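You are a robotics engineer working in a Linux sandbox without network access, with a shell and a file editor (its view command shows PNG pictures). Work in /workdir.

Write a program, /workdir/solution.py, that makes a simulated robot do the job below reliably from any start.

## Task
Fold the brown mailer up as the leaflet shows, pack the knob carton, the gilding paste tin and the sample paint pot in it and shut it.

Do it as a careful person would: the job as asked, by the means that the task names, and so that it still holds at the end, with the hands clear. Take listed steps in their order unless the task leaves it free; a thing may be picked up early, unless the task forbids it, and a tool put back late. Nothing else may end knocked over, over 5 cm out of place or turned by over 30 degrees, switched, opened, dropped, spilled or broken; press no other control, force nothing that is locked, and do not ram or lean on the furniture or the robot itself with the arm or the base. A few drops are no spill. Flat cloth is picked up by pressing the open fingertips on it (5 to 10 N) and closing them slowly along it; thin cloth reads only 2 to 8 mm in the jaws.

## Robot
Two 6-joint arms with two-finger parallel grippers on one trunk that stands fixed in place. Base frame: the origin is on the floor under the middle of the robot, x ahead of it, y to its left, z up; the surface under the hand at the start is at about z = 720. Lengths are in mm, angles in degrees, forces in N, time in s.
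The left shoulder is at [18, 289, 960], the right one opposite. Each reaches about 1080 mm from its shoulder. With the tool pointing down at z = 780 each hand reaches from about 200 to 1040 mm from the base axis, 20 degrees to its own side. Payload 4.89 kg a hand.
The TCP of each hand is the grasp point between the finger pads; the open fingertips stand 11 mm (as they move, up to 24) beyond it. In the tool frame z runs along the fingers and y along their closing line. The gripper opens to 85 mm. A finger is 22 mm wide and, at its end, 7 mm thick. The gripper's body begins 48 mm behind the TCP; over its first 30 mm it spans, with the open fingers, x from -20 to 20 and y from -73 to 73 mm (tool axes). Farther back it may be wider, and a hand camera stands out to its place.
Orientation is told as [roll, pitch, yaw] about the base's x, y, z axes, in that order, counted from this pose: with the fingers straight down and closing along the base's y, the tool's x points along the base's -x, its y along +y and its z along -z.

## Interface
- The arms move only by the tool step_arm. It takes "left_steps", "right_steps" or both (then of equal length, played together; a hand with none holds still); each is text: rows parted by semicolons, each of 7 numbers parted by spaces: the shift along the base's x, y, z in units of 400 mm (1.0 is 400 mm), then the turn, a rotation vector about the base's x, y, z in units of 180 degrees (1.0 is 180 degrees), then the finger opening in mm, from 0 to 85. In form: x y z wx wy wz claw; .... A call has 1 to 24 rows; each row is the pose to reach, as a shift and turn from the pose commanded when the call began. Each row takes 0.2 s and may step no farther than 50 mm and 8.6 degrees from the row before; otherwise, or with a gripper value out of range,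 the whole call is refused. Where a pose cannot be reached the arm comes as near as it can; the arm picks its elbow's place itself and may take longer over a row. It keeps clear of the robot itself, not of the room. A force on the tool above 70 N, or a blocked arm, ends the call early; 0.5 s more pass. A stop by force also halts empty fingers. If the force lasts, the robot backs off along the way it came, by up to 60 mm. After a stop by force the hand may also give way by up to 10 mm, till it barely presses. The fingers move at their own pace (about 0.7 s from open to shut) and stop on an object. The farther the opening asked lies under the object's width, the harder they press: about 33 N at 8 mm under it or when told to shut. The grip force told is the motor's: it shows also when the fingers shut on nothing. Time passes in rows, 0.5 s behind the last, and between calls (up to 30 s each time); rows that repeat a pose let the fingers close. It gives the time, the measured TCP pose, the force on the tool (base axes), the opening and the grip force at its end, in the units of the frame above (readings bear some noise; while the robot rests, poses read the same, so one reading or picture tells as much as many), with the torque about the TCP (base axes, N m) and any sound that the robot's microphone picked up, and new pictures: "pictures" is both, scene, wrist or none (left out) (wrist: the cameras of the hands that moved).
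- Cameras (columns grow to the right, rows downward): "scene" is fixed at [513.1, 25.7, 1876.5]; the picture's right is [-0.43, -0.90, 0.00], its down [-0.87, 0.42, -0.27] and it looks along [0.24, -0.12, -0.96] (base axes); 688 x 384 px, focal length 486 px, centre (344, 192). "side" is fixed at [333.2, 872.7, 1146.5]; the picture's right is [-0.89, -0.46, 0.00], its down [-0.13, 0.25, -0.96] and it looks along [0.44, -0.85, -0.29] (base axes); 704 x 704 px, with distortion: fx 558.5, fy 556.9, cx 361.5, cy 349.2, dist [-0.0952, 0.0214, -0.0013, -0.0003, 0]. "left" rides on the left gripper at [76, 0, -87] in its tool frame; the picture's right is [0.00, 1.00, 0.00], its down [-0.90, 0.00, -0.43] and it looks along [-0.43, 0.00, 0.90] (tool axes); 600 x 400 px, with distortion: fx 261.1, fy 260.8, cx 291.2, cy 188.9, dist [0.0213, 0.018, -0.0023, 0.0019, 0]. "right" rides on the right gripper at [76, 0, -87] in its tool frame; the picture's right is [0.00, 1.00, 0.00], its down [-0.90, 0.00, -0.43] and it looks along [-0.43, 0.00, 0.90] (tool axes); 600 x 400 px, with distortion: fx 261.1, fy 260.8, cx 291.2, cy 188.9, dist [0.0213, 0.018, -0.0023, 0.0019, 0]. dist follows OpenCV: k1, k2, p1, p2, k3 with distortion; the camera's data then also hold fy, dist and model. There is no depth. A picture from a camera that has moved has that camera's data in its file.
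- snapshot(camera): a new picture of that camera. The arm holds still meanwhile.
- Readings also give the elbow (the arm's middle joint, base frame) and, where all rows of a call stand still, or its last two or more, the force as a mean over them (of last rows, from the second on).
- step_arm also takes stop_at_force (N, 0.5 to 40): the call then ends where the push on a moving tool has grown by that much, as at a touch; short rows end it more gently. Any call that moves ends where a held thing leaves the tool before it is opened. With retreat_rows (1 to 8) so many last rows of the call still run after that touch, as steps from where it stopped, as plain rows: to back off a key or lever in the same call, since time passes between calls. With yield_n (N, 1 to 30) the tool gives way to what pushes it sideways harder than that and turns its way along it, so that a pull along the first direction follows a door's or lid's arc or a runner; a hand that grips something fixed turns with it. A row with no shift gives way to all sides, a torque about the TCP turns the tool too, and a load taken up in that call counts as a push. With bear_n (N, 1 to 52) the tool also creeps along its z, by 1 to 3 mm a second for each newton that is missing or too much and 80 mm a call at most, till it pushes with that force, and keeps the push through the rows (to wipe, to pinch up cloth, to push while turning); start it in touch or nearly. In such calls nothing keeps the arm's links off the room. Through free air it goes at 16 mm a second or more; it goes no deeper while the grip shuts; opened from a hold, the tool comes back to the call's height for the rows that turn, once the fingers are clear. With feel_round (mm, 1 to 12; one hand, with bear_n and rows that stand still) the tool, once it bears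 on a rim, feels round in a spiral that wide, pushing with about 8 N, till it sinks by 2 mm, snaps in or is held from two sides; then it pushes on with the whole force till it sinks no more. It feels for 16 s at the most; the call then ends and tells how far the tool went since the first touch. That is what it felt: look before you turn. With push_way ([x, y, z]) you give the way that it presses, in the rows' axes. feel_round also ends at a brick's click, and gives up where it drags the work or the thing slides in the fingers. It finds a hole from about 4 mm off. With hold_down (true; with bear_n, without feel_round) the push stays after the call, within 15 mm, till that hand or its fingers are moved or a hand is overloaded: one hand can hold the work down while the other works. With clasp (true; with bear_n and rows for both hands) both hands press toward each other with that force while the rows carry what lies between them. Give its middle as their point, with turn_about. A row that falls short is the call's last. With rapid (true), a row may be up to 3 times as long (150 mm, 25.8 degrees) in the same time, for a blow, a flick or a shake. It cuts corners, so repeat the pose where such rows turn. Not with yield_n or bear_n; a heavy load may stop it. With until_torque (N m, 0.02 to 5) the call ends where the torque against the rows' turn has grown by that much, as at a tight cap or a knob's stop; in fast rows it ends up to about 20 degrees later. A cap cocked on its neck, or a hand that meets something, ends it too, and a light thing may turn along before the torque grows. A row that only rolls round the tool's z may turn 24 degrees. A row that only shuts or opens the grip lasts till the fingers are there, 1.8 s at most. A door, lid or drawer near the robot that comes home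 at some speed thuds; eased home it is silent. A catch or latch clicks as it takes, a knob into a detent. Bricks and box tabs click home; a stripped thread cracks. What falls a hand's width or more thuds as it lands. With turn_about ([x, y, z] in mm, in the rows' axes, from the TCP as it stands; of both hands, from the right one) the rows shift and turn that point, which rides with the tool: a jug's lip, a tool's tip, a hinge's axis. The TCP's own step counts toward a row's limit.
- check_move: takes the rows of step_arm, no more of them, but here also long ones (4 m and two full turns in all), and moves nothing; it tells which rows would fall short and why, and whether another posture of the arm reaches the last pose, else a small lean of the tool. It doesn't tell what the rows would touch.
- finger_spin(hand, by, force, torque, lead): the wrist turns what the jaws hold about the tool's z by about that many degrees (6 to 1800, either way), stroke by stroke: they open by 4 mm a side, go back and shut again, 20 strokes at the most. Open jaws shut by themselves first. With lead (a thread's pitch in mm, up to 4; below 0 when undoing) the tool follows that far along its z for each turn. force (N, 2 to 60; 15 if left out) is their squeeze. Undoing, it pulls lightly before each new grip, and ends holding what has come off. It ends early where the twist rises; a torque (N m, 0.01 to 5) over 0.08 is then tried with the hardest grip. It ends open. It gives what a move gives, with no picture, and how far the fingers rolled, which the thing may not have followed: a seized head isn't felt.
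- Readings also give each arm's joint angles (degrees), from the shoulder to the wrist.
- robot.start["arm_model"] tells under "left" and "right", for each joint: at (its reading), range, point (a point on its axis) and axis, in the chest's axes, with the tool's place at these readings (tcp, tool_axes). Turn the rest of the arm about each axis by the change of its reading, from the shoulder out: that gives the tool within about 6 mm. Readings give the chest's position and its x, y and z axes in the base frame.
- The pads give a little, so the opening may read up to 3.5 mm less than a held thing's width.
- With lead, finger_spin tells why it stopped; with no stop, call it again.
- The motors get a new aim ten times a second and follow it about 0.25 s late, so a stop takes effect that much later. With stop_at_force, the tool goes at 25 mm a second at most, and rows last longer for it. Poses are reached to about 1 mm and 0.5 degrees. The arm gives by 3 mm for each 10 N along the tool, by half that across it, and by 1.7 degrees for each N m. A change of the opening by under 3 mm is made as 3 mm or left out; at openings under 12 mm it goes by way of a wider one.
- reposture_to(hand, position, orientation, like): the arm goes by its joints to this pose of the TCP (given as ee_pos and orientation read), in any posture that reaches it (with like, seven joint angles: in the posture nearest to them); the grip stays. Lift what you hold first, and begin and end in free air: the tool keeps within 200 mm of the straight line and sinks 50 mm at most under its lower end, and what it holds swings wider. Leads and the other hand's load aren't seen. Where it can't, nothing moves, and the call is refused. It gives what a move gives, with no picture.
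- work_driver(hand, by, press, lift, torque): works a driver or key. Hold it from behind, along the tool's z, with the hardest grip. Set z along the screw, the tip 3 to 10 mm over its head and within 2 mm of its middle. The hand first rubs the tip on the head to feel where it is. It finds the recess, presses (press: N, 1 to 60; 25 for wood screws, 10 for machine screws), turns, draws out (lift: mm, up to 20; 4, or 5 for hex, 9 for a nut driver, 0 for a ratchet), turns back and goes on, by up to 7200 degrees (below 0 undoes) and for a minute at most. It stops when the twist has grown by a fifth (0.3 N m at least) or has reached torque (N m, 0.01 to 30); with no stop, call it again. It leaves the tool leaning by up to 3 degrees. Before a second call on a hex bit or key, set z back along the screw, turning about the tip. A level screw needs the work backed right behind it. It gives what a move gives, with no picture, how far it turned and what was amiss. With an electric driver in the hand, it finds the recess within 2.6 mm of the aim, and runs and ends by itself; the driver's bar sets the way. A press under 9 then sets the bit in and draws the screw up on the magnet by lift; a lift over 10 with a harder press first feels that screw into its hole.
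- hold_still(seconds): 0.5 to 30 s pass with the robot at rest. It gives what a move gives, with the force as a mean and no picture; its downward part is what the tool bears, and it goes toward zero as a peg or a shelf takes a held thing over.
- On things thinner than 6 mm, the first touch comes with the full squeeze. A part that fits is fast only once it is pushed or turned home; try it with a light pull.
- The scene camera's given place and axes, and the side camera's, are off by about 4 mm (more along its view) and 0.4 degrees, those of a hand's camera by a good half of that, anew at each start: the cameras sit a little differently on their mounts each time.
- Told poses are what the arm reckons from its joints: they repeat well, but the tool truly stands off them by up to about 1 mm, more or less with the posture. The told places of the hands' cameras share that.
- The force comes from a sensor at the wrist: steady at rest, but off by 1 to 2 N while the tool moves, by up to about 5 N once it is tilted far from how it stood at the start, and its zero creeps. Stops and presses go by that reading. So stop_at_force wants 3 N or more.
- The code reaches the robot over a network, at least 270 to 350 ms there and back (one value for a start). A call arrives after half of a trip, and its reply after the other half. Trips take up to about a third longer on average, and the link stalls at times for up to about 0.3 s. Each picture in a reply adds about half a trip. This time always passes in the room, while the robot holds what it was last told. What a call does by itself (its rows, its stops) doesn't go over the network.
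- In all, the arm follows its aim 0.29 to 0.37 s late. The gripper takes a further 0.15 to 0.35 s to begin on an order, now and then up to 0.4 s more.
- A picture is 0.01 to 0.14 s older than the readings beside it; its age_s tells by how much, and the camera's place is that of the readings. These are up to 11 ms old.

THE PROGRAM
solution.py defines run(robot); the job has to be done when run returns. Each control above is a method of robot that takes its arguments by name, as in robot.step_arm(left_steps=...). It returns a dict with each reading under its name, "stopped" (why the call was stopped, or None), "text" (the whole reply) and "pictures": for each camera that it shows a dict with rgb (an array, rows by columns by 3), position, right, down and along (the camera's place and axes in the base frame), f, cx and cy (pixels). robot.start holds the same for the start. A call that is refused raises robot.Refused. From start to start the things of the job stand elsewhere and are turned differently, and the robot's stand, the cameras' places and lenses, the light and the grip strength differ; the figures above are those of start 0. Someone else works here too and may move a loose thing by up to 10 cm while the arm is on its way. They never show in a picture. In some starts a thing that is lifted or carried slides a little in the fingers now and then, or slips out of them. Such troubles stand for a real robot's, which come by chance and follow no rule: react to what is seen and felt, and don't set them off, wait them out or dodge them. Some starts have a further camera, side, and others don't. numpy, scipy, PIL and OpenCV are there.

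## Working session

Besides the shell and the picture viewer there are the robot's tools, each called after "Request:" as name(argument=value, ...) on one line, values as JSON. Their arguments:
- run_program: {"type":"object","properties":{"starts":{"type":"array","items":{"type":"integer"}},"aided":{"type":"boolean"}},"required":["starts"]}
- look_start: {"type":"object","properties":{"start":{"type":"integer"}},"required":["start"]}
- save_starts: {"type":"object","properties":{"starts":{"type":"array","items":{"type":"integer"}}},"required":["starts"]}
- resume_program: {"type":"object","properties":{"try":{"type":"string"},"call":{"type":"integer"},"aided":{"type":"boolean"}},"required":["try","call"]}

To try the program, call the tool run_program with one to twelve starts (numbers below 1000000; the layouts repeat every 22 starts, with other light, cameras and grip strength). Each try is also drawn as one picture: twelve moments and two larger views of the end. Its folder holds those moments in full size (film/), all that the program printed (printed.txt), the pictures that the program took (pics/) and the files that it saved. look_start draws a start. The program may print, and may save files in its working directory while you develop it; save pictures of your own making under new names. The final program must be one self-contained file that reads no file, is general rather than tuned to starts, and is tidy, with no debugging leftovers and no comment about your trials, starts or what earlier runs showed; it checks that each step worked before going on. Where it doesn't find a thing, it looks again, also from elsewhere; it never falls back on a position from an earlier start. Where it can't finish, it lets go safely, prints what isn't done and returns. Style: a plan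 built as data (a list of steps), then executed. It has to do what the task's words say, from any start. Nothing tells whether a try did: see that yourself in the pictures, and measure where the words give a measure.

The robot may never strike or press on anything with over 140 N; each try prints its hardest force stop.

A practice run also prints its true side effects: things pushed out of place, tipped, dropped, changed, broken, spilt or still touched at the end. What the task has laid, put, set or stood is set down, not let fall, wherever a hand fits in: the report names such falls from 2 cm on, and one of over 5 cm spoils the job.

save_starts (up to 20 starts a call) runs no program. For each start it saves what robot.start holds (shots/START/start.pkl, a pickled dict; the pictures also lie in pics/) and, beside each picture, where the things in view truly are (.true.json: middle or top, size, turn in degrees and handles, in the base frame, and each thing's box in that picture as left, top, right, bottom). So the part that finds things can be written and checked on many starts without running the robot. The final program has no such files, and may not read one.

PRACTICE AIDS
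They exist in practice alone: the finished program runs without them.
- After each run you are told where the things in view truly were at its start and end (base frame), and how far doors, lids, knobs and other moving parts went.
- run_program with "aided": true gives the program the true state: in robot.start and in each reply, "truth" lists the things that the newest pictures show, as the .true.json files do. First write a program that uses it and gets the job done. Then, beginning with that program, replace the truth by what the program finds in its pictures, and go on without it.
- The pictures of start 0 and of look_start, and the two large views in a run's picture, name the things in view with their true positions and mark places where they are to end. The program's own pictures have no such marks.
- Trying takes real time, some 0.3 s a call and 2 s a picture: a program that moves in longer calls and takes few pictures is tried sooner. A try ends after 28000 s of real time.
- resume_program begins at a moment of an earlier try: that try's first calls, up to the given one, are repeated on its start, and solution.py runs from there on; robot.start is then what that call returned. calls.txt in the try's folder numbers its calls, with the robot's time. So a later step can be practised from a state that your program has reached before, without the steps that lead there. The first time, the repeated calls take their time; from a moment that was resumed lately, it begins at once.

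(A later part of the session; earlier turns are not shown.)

Request:
run_program(starts=[3,5,12], aided=true)

```text
start 3: the program ran to its end; ended at 514 s after 195 calls; force stops 2, the hardest at 70 N; side effects: none; picture: runs/053_start3/film.png
truly, at the start (base frame, mm): brown mailer middle [692.0, -54.0, 721.0], turned -98.0 degrees; knob carton middle [873.0, -492.0, 743.0], turned 67.0 degrees; brown mailer inside top [696.0, -55.0, 723.0], turned -98.0 degrees; gilding paste tin middle [794.0, -460.0, 739.0], turned 67.0 degrees; sample paint pot middle [716.0, -427.0, 745.0], turned 67.0 degrees; brown mailer left front ear middle [624.0, 71.0, 721.0], turned to -0.0 degrees (shut 90.0, open 0.0); brown mailer front wall middle [607.0, -43.0, 721.0], turned to 0.0 degrees (shut 90.0, open 0.0); brown mailer left outer wall middle [708.0, 67.0, 721.0], turned to -0.0 degrees (shut 90.0, open 0.0); brown mailer left wall top middle [713.0, 99.0, 721.0], turned to 0.0 degrees (shut 90.0, open 0.0); brown mailer right front ear middle [593.0, -157.0, 721.0], turned to -0.0 degrees (shut 90.0, open 0.0); brown mailer left inner wall middle [717.0, 131.0, 721.0], turned to 0.0 degrees (shut 90.0, open 0.0); brown mailer right outer wall middle [675.0, -176.0, 721.0], turned to -0.0 degrees (shut 90.0, open 0.0); brown mailer left back ear middle [791.0, 48.0, 721.0], turned to 0.0 degrees (shut 90.0, open 0.0); brown mailer back wall middle [777.0, -66.0, 721.0], turned to -0.0 degrees (shut 90.0, open 0.0); brown mailer right inner wall middle [667.0, -239.0, 721.0], turned to 0.0 degrees (shut 90.0, open 0.0); brown mailer right wall top middle [671.0, -208.0, 721.0], turned to 0.0 degrees (shut 90.0, open 0.0)
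truly, at the end (base frame, mm): brown mailer middle [595.0, -37.0, 721.0], turned -73.0 degrees; knob carton middle [873.0, -492.0, 743.0], turned 67.0 degrees; brown mailer inside top [599.0, -36.0, 723.0], turned -73.0 degrees; gilding paste tin middle [794.0, -460.0, 739.0], turned 67.0 degrees; sample paint pot middle [716.0, -427.0, 745.0], turned 67.0 degrees; brown mailer right inner wall middle [644.0, -199.0, 773.0], turned to 21.8 degrees (shut 90.0, open 0.0); brown mailer right lid wing middle [640.0, -131.0, 817.0], turned to 1.5 degrees (shut 90.0, open 0.0); brown mailer right wall top middle [638.0, -179.0, 750.0], turned to 0.3 degrees (shut 90.0, open 0.0); brown mailer left lid wing middle [596.0, 60.0, 831.0], turned to -60.8 degrees (shut 90.0, open 0.0); brown mailer right outer wall middle [630.0, -151.0, 735.0], turned to 27.5 degrees (shut 90.0, open 0.0); brown mailer right front ear middle [592.0, -134.0, 749.0], turned to 85.7 degrees (shut 90.0, open 0.0); brown mailer tuck flap middle [554.0, -49.0, 871.0], turned to 0.1 degrees (shut 90.0, open 0.0); brown mailer left wall top middle [569.0, 49.0, 780.0], turned to 83.0 degrees (shut 90.0, open 0.0); brown mailer right back ear middle [653.0, -117.0, 749.0], turned to 82.9 degrees (shut 90.0, open 0.0); brown mailer left front ear middle [540.0, 40.0, 749.0], turned to 89.5 degrees (shut 90.0, open 0.0); brown mailer left outer wall middle [568.0, 52.0, 751.0], turned to 89.6 degrees (shut 90.0, open 0.0)
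truly, parts that move: brown mailer left front ear turns from 90 (shut) to 0 (open) degrees: -0 at the start, -0 to 164 on the way, 89.5 at the end; brown mailer front wall turns from 90 (shut) to 0 (open) degrees: 0 at the start, 0 to 133 on the way, 91.1 at the end; brown mailer left outer wall turns from 90 (shut) to 0 (open) degrees: -0 at the start, -0.1 to 98.7 on the way, 89.6 at the end; brown mailer left wall top turns from 90 (shut) to 0 (open) degrees: 0 at the start, -0.2 to 92.2 on the way, 83 at the end; brown mailer right front ear turns from 90 (shut) to 0 (open) degrees: -0 at the start, -0 to 164.1 on the way, 85.7 at the end; brown mailer left inner wall turns from 90 (shut) to 0 (open) degrees: 0 at the start, 0 to 109.2 on the way, 96.3 at the end; brown mailer right outer wall turns from 90 (shut) to 0 (open) degrees: -0 at the start, -0 to 98.1 on the way, 27.5 at the end; brown mailer left back ear turns from 90 (shut) to 0 (open) degrees: 0 at the start, -1.4 to 162.9 on the way, 89.5 at the end
lay the blank square
fold the front wall up
start the back wall's crease
fold the back wall up
fold the right ears in
fold the left ears in
raise the right flap
raise the left flap
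roll the left wall in
  check failed: not folded far enough: left wall top, left inner wall
roll the left wall in
  setback: a hand was stopped: stopped in row 13 (right hand): the force on the tool passed its limit at 70 N (the readings are from after the stop); the commanded pose is now the measured one
  check failed: not folded far enough: left wall top, left inner wall
roll the left wall in
  setback: the fingers slipped off the ears
  check failed: not folded far enough: back wall
roll the left wall in
  setback: a hand was stopped: stopped in row 4 (right hand): the force on the tool passed its limit at 70 N (the readings are from after the stop); the commanded pose is now the measured one
  check failed: not folded far enough: back wall
Giving up (4 tries did not do it). Not done: roll the left wall in; roll the right wall in; pack the knob carton; pack the gilding paste tin; pack the sample paint pot; fold the lid's wings and tuck; shut the lid.
sim 514 real 1000 calls 195

start 5: the program ran to its end; ended at 614 s after 239 calls; force stops 0; side effects: none; picture: runs/053_start5/film.png
truly, at the start (base frame, mm): brown mailer middle [692.0, -116.0, 721.0], turned -83.0 degrees; knob carton middle [680.0, -465.0, 743.0], turned -98.0 degrees; brown mailer inside top [696.0, -116.0, 723.0], turned -83.0 degrees; gilding paste tin middle [764.0, -477.0, 739.0], turned -98.0 degrees; sample paint pot middle [848.0, -489.0, 745.0], turned -98.0 degrees; brown mailer left outer wall middle [678.0, 6.0, 721.0], turned to -0.0 degrees (shut 90.0, open 0.0); brown mailer left front ear middle [595.0, -12.0, 721.0], turned to -0.0 degrees (shut 90.0, open 0.0); brown mailer left wall top middle [674.0, 38.0, 721.0], turned to 0.0 degrees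 (shut 90.0, open 0.0); brown mailer left inner wall middle [671.0, 69.0, 721.0], turned to 0.0 degrees (shut 90.0, open 0.0); brown mailer left back ear middle [762.0, 7.0, 721.0], turned to 0.0 degrees (shut 90.0, open 0.0); brown mailer front wall middle [607.0, -126.0, 721.0], turned to 0.0 degrees (shut 90.0, open 0.0); brown mailer back wall middle [777.0, -106.0, 721.0], turned to -0.0 degrees (shut 90.0, open 0.0); brown mailer left lid wing middle [849.0, 6.0, 721.0], turned to 0.0 degrees (shut 90.0, open 0.0); brown mailer right front ear middle [621.0, -240.0, 721.0], turned to -0.0 degrees (shut 90.0, open 0.0); brown mailer lid middle [860.0, -97.0, 721.0], turned to -0.0 degrees (shut 90.0, open 0.0); brown mailer right outer wall middle [706.0, -238.0, 721.0], turned to -0.0 degrees (shut 90.0, open 0.0)
truly, at the end (base frame, mm): brown mailer middle [481.0, 110.0, 721.0], turned -89.0 degrees; knob carton middle [680.0, -465.0, 743.0], turned -98.0 degrees; brown mailer inside top [485.0, 110.0, 723.0], turned -89.0 degrees; gilding paste tin middle [764.0, -477.0, 739.0], turned -98.0 degrees; sample paint pot middle [848.0, -489.0, 745.0], turned -98.0 degrees; brown mailer left inner wall middle [479.0, 256.0, 769.0], turned to -15.7 degrees (shut 90.0, open 0.0); brown mailer right inner wall middle [484.0, -70.0, 752.0], turned to 22.8 degrees (shut 90.0, open 0.0); brown mailer left wall top middle [478.0, 259.0, 738.0], turned to 95.4 degrees (shut 90.0, open 0.0); brown mailer right wall top middle [483.0, -43.0, 735.0], turned to 0.8 degrees (shut 90.0, open 0.0); brown mailer right lid wing middle [590.0, 8.0, 823.0], turned to -0.5 degrees (shut 90.0, open 0.0); brown mailer left lid wing middle [587.0, 215.0, 823.0], turned to -1.3 degrees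 (shut 90.0, open 0.0); brown mailer right front ear middle [440.0, 16.0, 756.0], turned to 81.0 degrees (shut 90.0, open 0.0); brown mailer left front ear middle [438.0, 202.0, 756.0], turned to 84.8 degrees (shut 90.0, open 0.0); brown mailer left outer wall middle [479.0, 232.0, 728.0], turned to 13.0 degrees (shut 90.0, open 0.0); brown mailer right outer wall middle [483.0, -12.0, 728.0], turned to 12.3 degrees (shut 90.0, open 0.0); brown mailer left back ear middle [528.0, 211.0, 756.0], turned to 64.5 degrees (shut 90.0, open 0.0)
truly, parts that move: brown mailer left outer wall turns from 90 (shut) to 0 (open) degrees: -0 at the start, -0.1 to 98.4 on the way, 13 at the end; brown mailer left front ear turns from 90 (shut) to 0 (open) degrees: -0 at the start, -0 to 165.8 on the way, 84.8 at the end; brown mailer left wall top turns from 90 (shut) to 0 (open) degrees: 0 at the start, -0.2 to 164.4 on the way, 95.4 at the end; brown mailer left inner wall turns from 90 (shut) to 0 (open) degrees: 0 at the start, -72.7 to 100.1 on the way, -15.7 at the end; brown mailer left back ear turns from 90 (shut) to 0 (open) degrees: 0 at the start, -1.4 to 161.3 on the way, 64.5 at the end; brown mailer front wall turns from 90 (shut) to 0 (open) degrees: 0 at the start, 0 to 132.5 on the way, 71.4 at the end; brown mailer back wall turns from 90 (shut) to 0 (open) degrees: -0 at the start, -0 to 92.4 on the way, 91.2 at the end; brown mailer left lid wing turns from 90 (shut) to 0 (open) degrees: 0 at the start, -3.7 to 0.3 on the way, -1.3 at the end
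lay the blank square
fold the front wall up
start the back wall's crease
fold the back wall up
fold the right ears in
fold the left ears in
raise the right flap
raise the left flap
roll the left wall in
  check failed: not folded far enough: left outer wall, front wall, back wall
roll the left wall in
  check failed: the mailer cannot be made out
roll the left wall in
  setback: the fingers slipped off the ears
  check failed: not folded far enough: left outer wall, left wall top, left inner wall, front wall, back wall
roll the left wall in
  check failed: not folded far enough: left outer wall, left wall top, left inner wall, front wall, back wall
Giving up (4 tries did not do it). Not done: roll the left wall in; roll the right wall in; pack the knob carton; pack the gilding paste tin; pack the sample paint pot; fold the lid's wings and tuck; shut the lid.
sim 614 real 1180 calls 239

start 12: the program ran to its end; ended at 308 s after 131 calls; force stops 0; side effects: class tee was pushed out of place; picture: runs/053_start12/film.png
truly, at the start (base frame, mm): brown mailer middle [672.0, -137.0, 722.0], turned -103.0 degrees; knob carton middle [791.0, -446.0, 743.0], turned 95.0 degrees; brown mailer inside top [675.0, -138.0, 723.0], turned -103.0 degrees; gilding paste tin middle [706.0, -453.0, 739.0], turned 95.0 degrees; sample paint pot middle [621.0, -461.0, 745.0], turned 95.0 degrees; brown mailer left front ear middle [616.0, -5.0, 722.0], turned to -0.0 degrees (shut 90.0, open 0.0); brown mailer front wall middle [589.0, -117.0, 722.0], turned to 0.0 degrees (shut 90.0, open 0.0); brown mailer left outer wall middle [700.0, -17.0, 722.0], turned to -0.0 degrees (shut 90.0, open 0.0); brown mailer left wall top middle [707.0, 14.0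, 722.0], turned to -0.0 degrees (shut 90.0, open 0.0); brown mailer left inner wall middle [715.0, 45.0, 722.0], turned to -0.0 degrees (shut 90.0, open 0.0); brown mailer right front ear middle [563.0, -229.0, 722.0], turned to -0.0 degrees (shut 90.0, open 0.0); brown mailer left back ear middle [780.0, -44.0, 722.0], turned to -0.0 degrees (shut 90.0, open 0.0); brown mailer back wall middle [755.0, -156.0, 722.0], turned to 0.3 degrees (shut 90.0, open 0.0); brown mailer right outer wall middle [643.0, -256.0, 722.0], turned to -0.0 degrees (shut 90.0, open 0.0); order board middle [706.0, -453.0, 724.0], turned 95.0 degrees; brown mailer right wall top middle [636.0, -287.0, 722.0], turned to -0.0 degrees (shut 90.0, open 0.0)
truly, at the end (base frame, mm): brown mailer middle [561.0, 2.0, 742.0], turned -93.0 degrees; knob carton middle [791.0, -446.0, 743.0], turned 95.0 degrees; brown mailer inside top [565.0, 2.0, 742.0], turned -93.0 degrees; gilding paste tin middle [706.0, -453.0, 739.0], turned 95.0 degrees; sample paint pot middle [621.0, -461.0, 745.0], turned 95.0 degrees; brown mailer left front ear middle [515.0, 120.0, 789.0], turned to 1.3 degrees (shut 90.0, open 0.0); brown mailer right front ear middle [503.0, -110.0, 789.0], turned to 0.1 degrees (shut 90.0, open 0.0); brown mailer left inner wall middle [571.0, 189.0, 743.0], turned to 0.0 degrees (shut 90.0, open 0.0); brown mailer right inner wall middle [551.0, -184.0, 743.0], turned to 0.0 degrees (shut 90.0, open 0.0); brown mailer left wall top middle [569.0, 157.0, 742.0], turned to -0.0 degrees (shut 90.0, open 0.0); brown mailer right wall top middle [553.0, -152.0, 742.0], turned to -0.0 degrees (shut 90.0, open 0.0); brown mailer left outer wall middle [567.0, 124.0, 742.0], turned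 to 0.9 degrees (shut 90.0, open 0.0); brown mailer right outer wall middle [554.0, -120.0, 742.0], turned to 0.9 degrees (shut 90.0, open 0.0); brown mailer left back ear middle [647.0, 113.0, 723.0], turned to 0.6 degrees (shut 90.0, open 0.0); brown mailer front wall middle [509.0, 5.0, 790.0], turned to 71.2 degrees (shut 90.0, open 0.0); brown mailer right back ear middle [635.0, -117.0, 723.0], turned to 0.0 degrees (shut 90.0, open 0.0)
truly, parts that move: brown mailer left front ear turns from 90 (shut) to 0 (open) degrees: -0 at the start, -0 to 1.3 on the way, 1.3 at the end; brown mailer front wall turns from 90 (shut) to 0 (open) degrees: 0 at the start, 0 to 133.1 on the way, 71.2 at the end; brown mailer left outer wall turns from 90 (shut) to 0 (open) degrees: -0 at the start, -0 to 2.5 on the way, 0.9 at the end; brown mailer left wall top turns from 90 (shut) to 0 (open) degrees: -0 at the start, -0 to -0 on the way, -0 at the end; brown mailer left inner wall turns from 90 (shut) to 0 (open) degrees: -0 at the start, -0 to -0 on the way, 0 at the end; brown mailer right front ear turns from 90 (shut) to 0 (open) degrees: -0 at the start, -0 to 0.1 on the way, 0.1 at the end; brown mailer left back ear turns from 90 (shut) to 0 (open) degrees: -0 at the start, -0 to 0.6 on the way, 0.6 at the end; brown mailer back wall turns from 90 (shut) to 0 (open) degrees: 0.3 at the start, -0 to 48.7 on the way, 22.3 at the end
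lay the blank square
fold the front wall up
start the back wall's crease
  check failed: not folded far enough: back wall
start the back wall's crease
  check failed: the mailer cannot be made out
start the back wall's crease
  check failed: the mailer cannot be made out
start the back wall's crease
  check failed: the mailer cannot be made out
Giving up (4 tries did not do it). Not done: start the back wall's crease; fold the back wall up; fold the right ears in; fold the left ears in; raise the right flap; raise the left flap; roll the left wall in; roll the right wall in; pack the knob carton; pack the gilding paste tin; pack the sample paint pot; fold the lid's wings and tuck; shut the lid.
sim 307 real 1433 calls 131
```

```bash
cd /workdir; cut -c1-170 runs/053_start12/log.txt | sed -n '1,22p;/STEP start the back/,+40p' | grep -v snapshot | head -64
```

```text
STEP lay the blank square after call 0
## lay the blank square
1 t3/4 l [-300.3  -39.9  229.9] F[ 0. -0.  1.] w0.0/36  | [136.7 131.7] -13.4 
2 t6/9 r [148.5 143.8 330.4] F[ 0. -0. -0.] w0.0/36  | [136.8 131.8] -13.3 
   LOOK find c3 [ 670.3 -138.7] -103.4 share 0.72 
   TRUE err [ 2.2 -1. ] -0.03 
4 t9/14 r [136.9 151.1  34. ] F[-0.  0. -0.] w0.0/36  | [136.8 131.8] -13.3 
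5 t11/20 r [136.9 151.5  26.8] F[-0.  0.  1.] w0.0/35 row 5 (right): F changed by as much as was a | [136.8 131.8] -13.3 
6 t15/74 r [-68.9 -25.6  26.7] F[ 4.  3. 12.] w0.0/35  | [-4.  13.8] -17.7 
7 t17/84 r [-69.5 -27.5  90.2] F[-0.  0. -1.] w0.0/36  | [-3.  15.2] -17.7 
8 t18/85 l [-299.9  -40.2  229.8] F[ 0. -0.  0.] w0.0/36  | [-3.  15.2] -17.7 
9 t21/88 r [149.6 143.6 330.4] F[-0.  0. -1.] w0.0/36  | [-3.  15.1] -17.8 
12 t24/92 r [229.3  53.7 360.5] F[-1.  0. -1.] w0.0/36  | [-3.  15.2] -17.7 
15 t28/97 r [ 88.5 213.3 360.7] F[-0. -0.  0.] w0.0/36  | [-3.  15.1] -17.8 
   LOOK find c17 [555.8   3.9] -107.6 share 0.83 
STEP start the back wall's crease after call 57
## start the back wall's crease
58 t123/312 l [-62.9  97.2  35.8] F[-0. -0.  2.] w0.0/35  | [0.5 0.3] 0.2 fw=71
59 t125/315 l [-64.4  97.9  28.6] F[ 0. -0.  3.] w0.0/35 row 5 (left): F changed by as much as was as | [0.5 0.6] 0.3 fw=71
60 t127/319 l [-64.2  97.6  27.5] F[ 3.  2. 25.] w0.0/35  | [0.5 0.6] 0.3 fw=71
61 t130/325 r [ 39.8 -57.3  39.6] F[-1.  0.  0.] w85.2/0  | [0.4 0.6] 0.4 fw=71
62 t132/330 r [ 39.8 -56.2  40.2] F[-2.  3.  0.] w3.2/40  | [0.2 0.4] 0.5 fw=90
63 t137/346 r [ 40.  -14.5 108.6] F[-1.  0. -2.] w3.2/40  | [ 0.6 13. ] 0.1 fw=75 bw=39
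64 t140/353 l [-122.1  147.5  165.7] F[ 0. -0.  1.] w0.0/36  | [ 0.7 14. ] 0.1 fw=76 bw=37
65 t144/444 l [-234.6    0.1  168.3] F[-0. -2.  1.] w0.0/35 r [ 39.8 -56.3  40.2] F[1. 0. 2.] w2.9/40  | [1.2 0.2] -0.4 fw=90 bw=18
66 t146/483 r [ 39.9 -56.4  39.9] F[-1.  1. -0.] w60.5/0  | [0.4 3.8] -0.1 fw=71 bw=18
67 t148/517 r [ 40.3 -56.8 109.9] F[-0.  1. -1.] w60.5/0  | [0.6 4.4] -0.1 fw=71 bw=19
68 t153/568 l [-260.2  -39.4  170.5] F[ 0. -0.  1.] w0.0/35 r [259.5 -39.9 170. ] F[-1.  0. -0.] w0.0/36  | [0.6 5.1] -0.1 fw=71
69 t155/571 r [ -0.1 -20.4 249.7] F[-0.  0. -0.] w0.0/36  | [0.6 4.6] -0.1 fw=71 bw=19
71 t157/576 r [ 70.2 -49.5 290.1] F[-1.  0. -0.] w0.0/36  | [0.6 5.1] -0.1 fw=71
73 t161/581 r [-69.3 -49.8 290.2] F[-0.  1. -0.] w0.0/36  | [0.6 4.6] -0.1 fw=71 bw=19
75 t164/586 r [260.8 -40.  169.9] F[-1.  0. -0.] w0.0/36  | [-7.9 -9.1] 0.3 fw=71
   LOOK look c75 [555.7  -5.1] -93.0 share 0.70 fw=78 bw=-4
   TRUE err [8.  9.5] -0.3 fw=71 bw=19
##   check failed: not folded far enough: back wall
## start the back wall's crease
76 t168/592 l [-63.6  97.6  35.5] F[-0. -1.  2.] w0.0/35  | [-8.  -9.5] 0.4 fw=71 bw=19
77 t170/609 l [-63.8  98.2  28.6] F[-0. -1.  3.] w0.0/35 row 5 (left): F changed by as much as was as | [-8.1 -8.1] 0.1 fw=71 bw=19 l=2
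78 t172/613 l [-64.1  98.1  27.7] F[ 3.  2. 24.] w0.0/35  | [-8.1 -8.1] 0.1 fw=71 bw=19 l=2
79 t176/619 r [ 40.2 -56.9  39.8] F[-1. -0.  1.] w85.2/0  | [-8.  -9.6] 0.3 fw=78 bw=14 l=2
80 t179/643 r [ 42.5 -62.1  38.6] F[  5. -13.   3.] w4.8/14  | [-6.8 -8.7] 1.5 fw=88 bw=6
81 t184/698 r [ 41.  -15.4 110.1] F[-1. -2.  1.] w3.2/11  | [-8.  10.5] 1.3 fw=65 bw=49
82 t187/721 l [-122.   146.9  166.9] F[ 0. -1.  1.] w0.0/36  | [-7.5 14.9] 0.6 fw=69 bw=43
83 t191/772 l [-235.     0.2  167.3] F[ 0. -1.  1.] w0.0/35 r [ 40.9 -56.8  40. ] F[-0.  1.  1.] w2.9/11  | [-7.4 -0.9] 0.3 fw=83 bw=25
84 t193/787 r [ 40.9 -57.   39.7] F[-1.  1.  0.] w60.1/0  | [-7.4  1.9] 0.1 fw=71 bw=24
85 t195/805 r [ 40.8 -56.6 109.5] F[-0.  0. -0.] w60.1/0  | [-7.5  4.9] 0.0 fw=71 bw=24
86 t199/824 l [-259.3  -40.1  169.7] F[0. 0. 1.] w0.0/36 r [259.8 -40.3 170.2] F[-1.  0. -0.] w0.0/36  | [-7.4  6. ] -0.1 fw=71
87 t202/828 r [ -0.6 -20.2 249.8] F[-1.  0.  0.] w0.0/36  | [-7.5  4.9] 0.0 fw=71 bw=24
89 t205/832 r [ 69.5 -50.5 289.9] F[-1.  0. -0.] w0.0/36  | [-7.4  6. ] -0.1 fw=71
91 t207/836 r [-71.  -50.6 289.9] F[ 0.  0. -0.] w0.0/36  | [-7.5  4.9] 0.0 fw=71 bw=24
```

View /workdir/runs/053_start12/film.png

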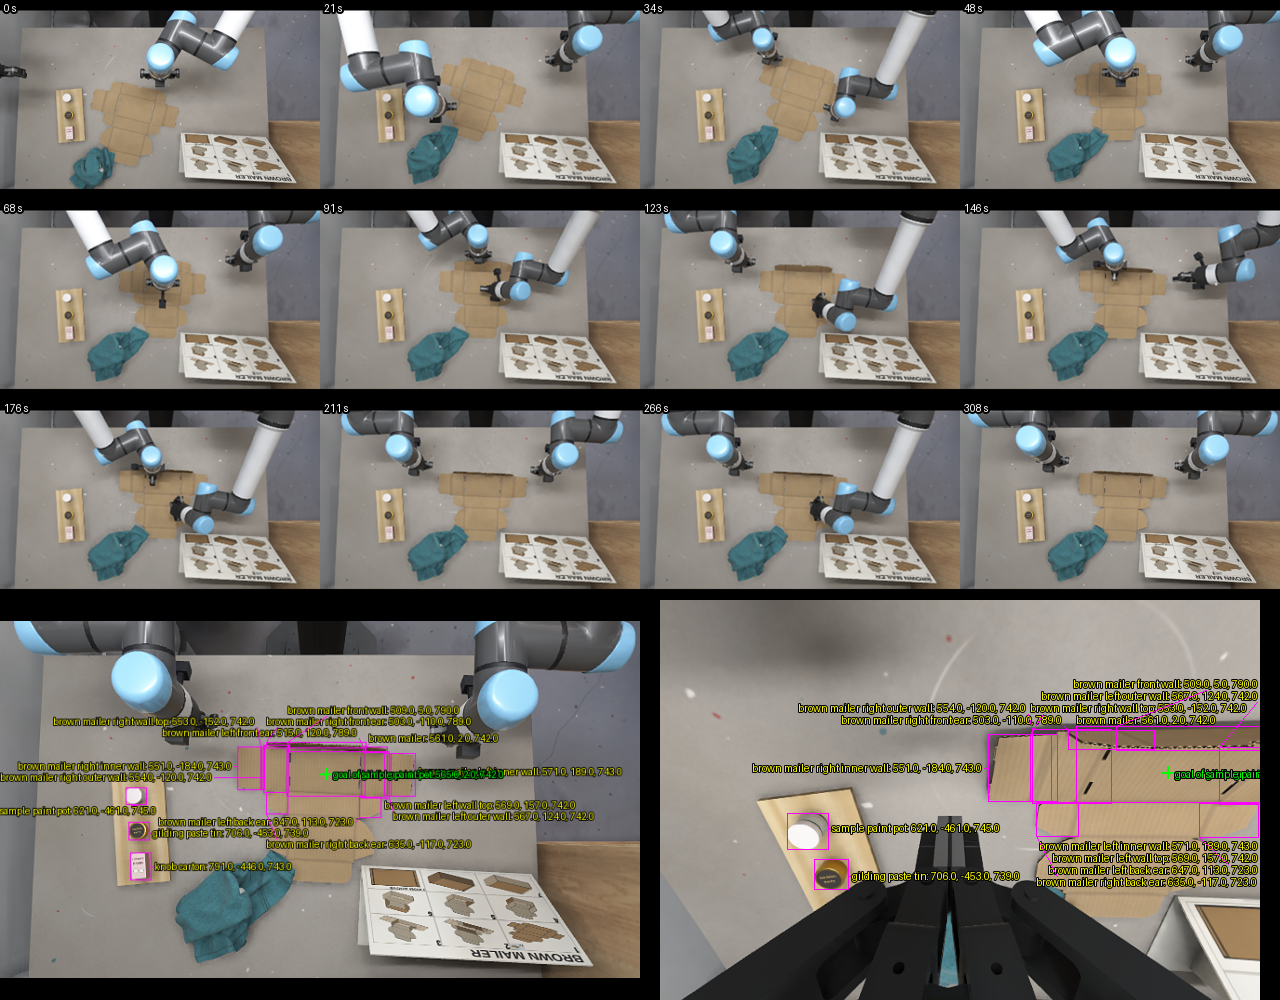

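```bash
cd /workdir && wc -l src/*.py && cat src/a_model.py src/c_arms.py
```

```text
  155 src/a_model.py
  231 src/b_vision.py
  185 src/c_arms.py
   62 src/d_job.py
  105 src/e_place.py
  224 src/f_fold.py
   90 src/g_pack.py
   97 src/h_shut.py
   77 src/p_plan.py
 1226 total
"""Fold the brown mailer as its leaflet shows, pack the three goods in it and shut it.

Lengths are in mm, angles in degrees, forces in N. Most places are told in the mailer's own
frame: u runs across it (to the robot's right once it lies square), v towards the lid, z up
from the table. A side is -1 (left) or +1 (right).
"""
import re
from collections import namedtuple
from functools import partial

import cv2
import numpy as np
from scipy.ndimage import map_coordinates, uniform_filter1d
from scipy.spatial.transform import Rotation

TABLE = 720.0
UP = np.array([0.0, 0.0, 1.0])
LEFT, RIGHT = -1, 1
HAND = {LEFT: "left", RIGHT: "right"}


class Setback(Exception):
    """A step did not go as it should."""


def require(condition, complaint):
    if not condition:
        raise Setback(complaint)


# ---------------------------------------------------------------- geometry

def sind(angle):
    return np.sin(np.radians(angle))


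def cosd(angle):
    return np.cos(np.radians(angle))


def unit(vector):
    return np.asarray(vector, float) / np.linalg.norm(vector)


def heading(azimuth):
    return np.array([cosd(azimuth), sind(azimuth), 0.0])


def wrap(angle, period=360):
    return (angle + period / 2) % period - period / 2


def turn(axis, angle):
    return cv2.Rodrigues(unit(axis) * np.radians(angle))[0]


# ---------------------------------------------------------------- the mailer

CARD = 3.0
Panel = namedtuple("Panel", "parent hinge azimuth outline")


def mirrored(outline):
    return [(-u, v) for u, v in reversed(outline)]


def symmetric(outline):
    return outline + mirrored(outline)


def cut_blank():
    """The panels of the flat blank: each with a point on its crease and the way it points."""
    panels = {
        "base": Panel(None, (0, 0), 0, symmetric([(93.3, -56.5), (93.3, 56.5)])),
        "front wall": Panel("base", (0, -56.5), -90, symmetric([(90, -114), (90, -56.5)])),
        "back wall": Panel("base", (0, 56.5), 90, symmetric([(90, 56.5), (90, 114.7)])),
        "lid": Panel("back wall", (0, 114.7), 90, symmetric([(81.7, 114.7), (81.7, 224.4)])),
        "tuck": Panel("lid", (0, 224.4), 90,
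                      symmetric([(76.5, 224.4), (76.5, 260), (72, 270.6), (61.5, 275)])),
    }
    ear = [(90, 59.5), (139, 59.5), (141, 61.5), (141, 97.5), (117, 110.5), (90, 112)]
    right_half = [
        ("front ear", "front wall", 90, [(u, -v) for u, v in reversed(ear)]),
        ("back ear", "back wall", 90, ear),
        ("outer wall", "base", 93.3, [(93.3, -58), (151.3, -58), (151.3, 58), (93.3, 58)]),
        ("wall top", "outer wall", 151.3, [(151.3, -54), (158, -54), (158, 54), (151.3, 54)]),
        ("inner wall", "wall top", 158, [(158, -54), (213.5, -51), (213.5, 51), (158, 54)]),
        ("wing", "lid", 81.7, [(81.7, 116), (100, 123), (115, 138), (127, 158), (130, 170),
                               (130, 199), (88, 214), (81.7, 220)]),
    ]
    for side, hand in HAND.items():
        for name, parent, crease, outline in right_half:
            panels[f"{hand} {name}"] = Panel(
                parent if parent in panels else f"{hand} {parent}", (side * crease, 0),
                90 - 90 * side, outline if side > 0 else mirrored(outline))
    return panels


def rim_points(outline, spacing=5.0):
    """Points along an anticlockwise outline, each with the outward direction there."""
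    points, normals = [], []
    for start, end in zip(outline, outline[1:] + outline[:1]):
        edge = np.subtract(end, start)
        count = max(1, round(np.linalg.norm(edge) / spacing))
        points += [start + edge * (k + 0.5) / count for k in range(count)]
        normals += [unit([edge[1], -edge[0]])] * count
    return np.array(points), np.array(normals)


PANELS = cut_blank()
RIMS = {name: rim_points(panel.outline) for name, panel in PANELS.items()}


class Mailer:
    """Where the mailer lies, and how far each crease is folded."""

    def __init__(self, x, y, yaw, folds=None):
        self.origin = np.array([x, y, TABLE])
        self.yaw = wrap(yaw)
        self.axes = turn(UP, yaw)
        self.folds = dict.fromkeys(list(PANELS)[1:], 0.0) | (folds or {})

    def changed(self, shift=(0, 0), spin=0, folds=None):
        return Mailer(*(self.origin[:2] + shift), self.yaw + spin, self.folds | (folds or {}))

    def point(self, u, v, z=0):
        return self.origin + self.axes @ (u, v, z)

    def local(self, point):
        return (point - self.origin) @ self.axes

    def placements(self):
        """For each panel, the rotation and shift that take its flat middle plane to the room."""
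        placed = {"base": (self.axes, self.origin + UP * CARD / 2)}
        for name, angle in self.folds.items():
            panel = PANELS[name]
            axes, shift = placed[panel.parent]
            fold = turn(heading(panel.azimuth - 90), angle)
            hinge = np.array([*panel.hinge, 0])
            placed[name] = (axes @ fold, shift + axes @ (hinge - fold @ hinge))
        return placed

    def faces(self):
        """The corners of each panel, on both of its faces."""
        return [np.vstack([np.array(PANELS[name].outline) @ axes[:, :2].T + shift + axes[:, 2] * z
                           for z in (-CARD / 2, CARD / 2)])
                for name, (axes, shift) in self.placements().items()]

    def rims(self):
        """Rim points of all panels, with the outward direction and the panel's normal."""
        parts = [(RIMS[name][0] @ axes[:, :2].T + shift, RIMS[name][1] @ axes[:, :2].T,
                  np.tile(axes[:, 2], (len(RIMS[name][0]), 1)))
                 for name, (axes, shift) in self.placements().items()]
        return [np.vstack(part) for part in zip(*parts)]



# ---------------------------------------------------------------- moving the hands

Pose = namedtuple("Pose", "position axes opening", defaults=(None, None, None))
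STAY = Pose()
FINGERS_DOWN = np.diag([-1.0, 1.0, -1.0])
REACH = 23.5  # from the TCP to the shut fingertips


def reach(opening):
    return np.interp(opening, [0, 15, 30, 45, 60, 70, 85], [REACH, 23.8, 23.1, 21.4, 18.6, 16.1, 11])


def tilted(azimuth, angle, camera):
    """Tool axes: fingers down, the camera on the given side, the wrist then leant to azimuth."""
    x = heading(camera)
    return turn(heading(azimuth + 90), angle) @ np.column_stack([x, np.cross(-UP, x), -UP])


def upright(camera=-90):
    return tilted(0, 0, camera)


def pitched(angle):
    """The turn that leans the wrist towards the front of the mailer."""
    return turn((1, 0, 0), angle)


def aim(point, axes, opening=None, tip=(0, 0, REACH)):
    """The pose that puts a point of the tool, usually the shut fingertips, on the given point."""
    return Pose(np.asarray(point, float) - axes @ tip, axes, opening)


def shifted(pose, shift):
    return pose._replace(position=pose.position + shift)


def lean_and_spin(side, axes):
    """An orientation as a lean and a spin about the vertical that stays in the wrist's range."""
    lean = np.cross(-UP, axes[:, 2])
    lean *= np.arctan2(np.linalg.norm(lean), -axes[2, 2]) / (np.linalg.norm(lean) + 1e-12)
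    spun = cv2.Rodrigues(-lean)[0] @ axes @ FINGERS_DOWN
    spin = np.degrees(np.arctan2(spun[1, 0], spun[0, 0]))
    return np.r_[np.degrees(lean[:2]), wrap(spin - 35 * side) + 35 * side]


def orientation(lean_x, lean_y, spin):
    lean = cv2.Rodrigues(np.radians([lean_x, lean_y, 0.0]))[0]
    return lean @ turn(UP, spin) @ FINGERS_DOWN


class Arms:
    """The two hands. Poses and forces are told in `frame`, a Mailer; speeds in mm a row."""

    def __init__(self, robot, frame):
        self.robot, self.frame, self.reply = robot, frame, robot.start
        self.aims = {side: self.measured(side, min(self.width(side), 85)) for side in HAND}
        self.pushes = {}
        self.clicks = 0

    def reading(self, side, name):
        return np.array(self.reply[f"{HAND[side]}_{name}"], float)

    def measured(self, side, opening):
        axes = Rotation.from_euler("xyz", self.reading(side, "orientation"), degrees=True)
        return Pose(self.reading(side, "ee_pos"), axes.as_matrix() @ FINGERS_DOWN, opening)

    def width(self, side):
        return float(self.reading(side, "gripper_width"))

    def force(self, side):
        return self.reading(side, "contact_force") @ self.frame.axes

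    def local(self, pose):
        return Pose(self.frame.local(pose.position), self.frame.axes.T @ pose.axes, pose.opening)

    def pose(self, side):
        return self.local(self.aims[side])

    def lag(self, side):
        return np.linalg.norm(self.reading(side, "ee_pos") - self.aims[side].position)

    def take_stock(self, side):
        """Count further moves from where the hand really is."""
        self.aims[side] = self.measured(side, self.aims[side].opening)

    def rows(self, side, path, speed):
        position, axes, opening = self.aims[side]
        start, rows = np.r_[position, lean_and_spin(side, axes)], []
        for pose in path:
            end = start.copy()
            if pose.position is not None:
                end[:3] = self.frame.point(*pose.position)
            if pose.axes is not None:
                end[3:] = lean_and_spin(side, self.frame.axes @ pose.axes)
            if pose.opening is not None:
                opening = pose.opening
            way = end - start
            angle = np.linalg.norm(way[3:5]) + abs(way[5])
            count = int(np.ceil(max(np.linalg.norm(way[:3]) / speed, angle / 8.4, 1) - 1e-6))
            rows += [Pose(row[:3], orientation(*row[3:]), opening)
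                     for row in np.linspace(start, end, count + 1)[1:]]
            start = end
        return rows

    def as_text(self, side, rows):
        position, axes, _ = self.aims[side]
        numbers = [[*(row.position - position) / 400,
                    *Rotation.from_matrix(row.axes @ axes.T).as_rotvec() / np.pi, row.opening]
                   for row in rows]
        return "; ".join(" ".join(f"{number:.5f}" for number in row) for row in numbers)

    def move(self, paths, speed=40, carrying=False, **options):
        """Lead each hand through its poses. Tells whether a touch that was asked for ended it."""
        rows = {side: self.rows(side, path, speed) for side, path in paths.items()}
        count = max(map(len, rows.values()))
        for first in range(0, count, 24):
            part = {side: (own + own[-1:] * count)[first:min(first + 24, count)]
                    for side, own in rows.items()}
            steps = {f"{HAND[side]}_steps": self.as_text(side, part[side]) for side in part}
            self.reply = self.robot.step_arm(**steps, **options)
            self.clicks += "click" in str(self.reply.get("heard"))
            self.aims.update({side: own[-1] for side, own in part.items()})
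            stopped = self.reply["stopped"]
            short = "bear_n" not in options and max(map(self.lag, part)) > 30
            if stopped or short or "bear_n" in options:
                for side in part:
                    self.take_stock(side)
            if stopped and "held thing left" in stopped:
                require(not carrying, "the load slipped out of the fingers")
                done = first + int(re.search(r"\d+", stopped + "1")[0])
                rest = {side: list(map(self.local, own[done:] or own[-1:]))
                        for side, own in rows.items()}
                return self.move(rest, speed, **options)
            if stopped or short:
                require(stopped, "a hand fell short of its way")
                require("stop_at_force" in options, f"a hand was stopped: {stopped}")
                return True
        return False

    def travel(self, paths, speed=40):
        """Move to poses in free air, and make up for what earlier pushes have left over."""
        self.move(paths, speed)
        ends = {side: self.pose(side) for side in paths}
        astray = {side: [ends[side]] for side in paths if self.lag(side) > 2}
        for side in paths:
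            if self.lag(side) > 0.9:
                self.take_stock(side)
        if astray:
            self.move(astray, speed)

    def touch(self, side, pose, force=3):
        return self.move({side: [pose]}, 3, stop_at_force=force)

    def grip(self, side, opening):
        self.move({side: [Pose(opening=opening)]})
        return self.width(side)

    def bear(self, side, force, way=-UP):
        """Push on what the hand touches, and keep the push while the other hand works."""
        self.pushes[side] = unit(way)
        self.move({side: [STAY] * 5}, bear_n=force, hold_down=True,
                  push_way=[float(part) for part in self.frame.axes @ unit(way)])

    def hold_down(self, side, u, v, axes, force, brace=(0, 0), height=70):
        """Pin flat card to the table. The push slants to make up for the give of the arm."""
        spot = np.array([u, v, CARD])
        clearance = 7 + 11 * np.hypot(*axes[:2, 2])
        self.travel({side: [aim(spot - axes[:, 2] * height, axes, 0),
                            aim(spot + clearance * UP, axes)]})
        require(self.touch(side, aim(spot - 5 * UP, axes), 4), "no card under the holding hand")
        self.bear(side, force, np.array([0.02 + 0.1 * side, -0.26, -1]) + (*brace, 0))

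    def back_off(self, side, distance=70):
        """End a push, if there is one, and draw the hand back along its fingers."""
        position, axes, _ = self.pose(side)
        position = position - 20 * self.pushes.pop(side, np.zeros(3))
        self.move({side: [Pose(position), Pose(position - distance * axes[:, 2])]}, 20)
        self.take_stock(side)

    def view(self, camera, reply=None):
        """What a camera shows now, or showed in an earlier reply."""
        reply = reply or self.robot.snapshot(camera=camera)
        return View(reply["pictures"][camera], self.reply.get(f"{camera}_gripper_width"))
```

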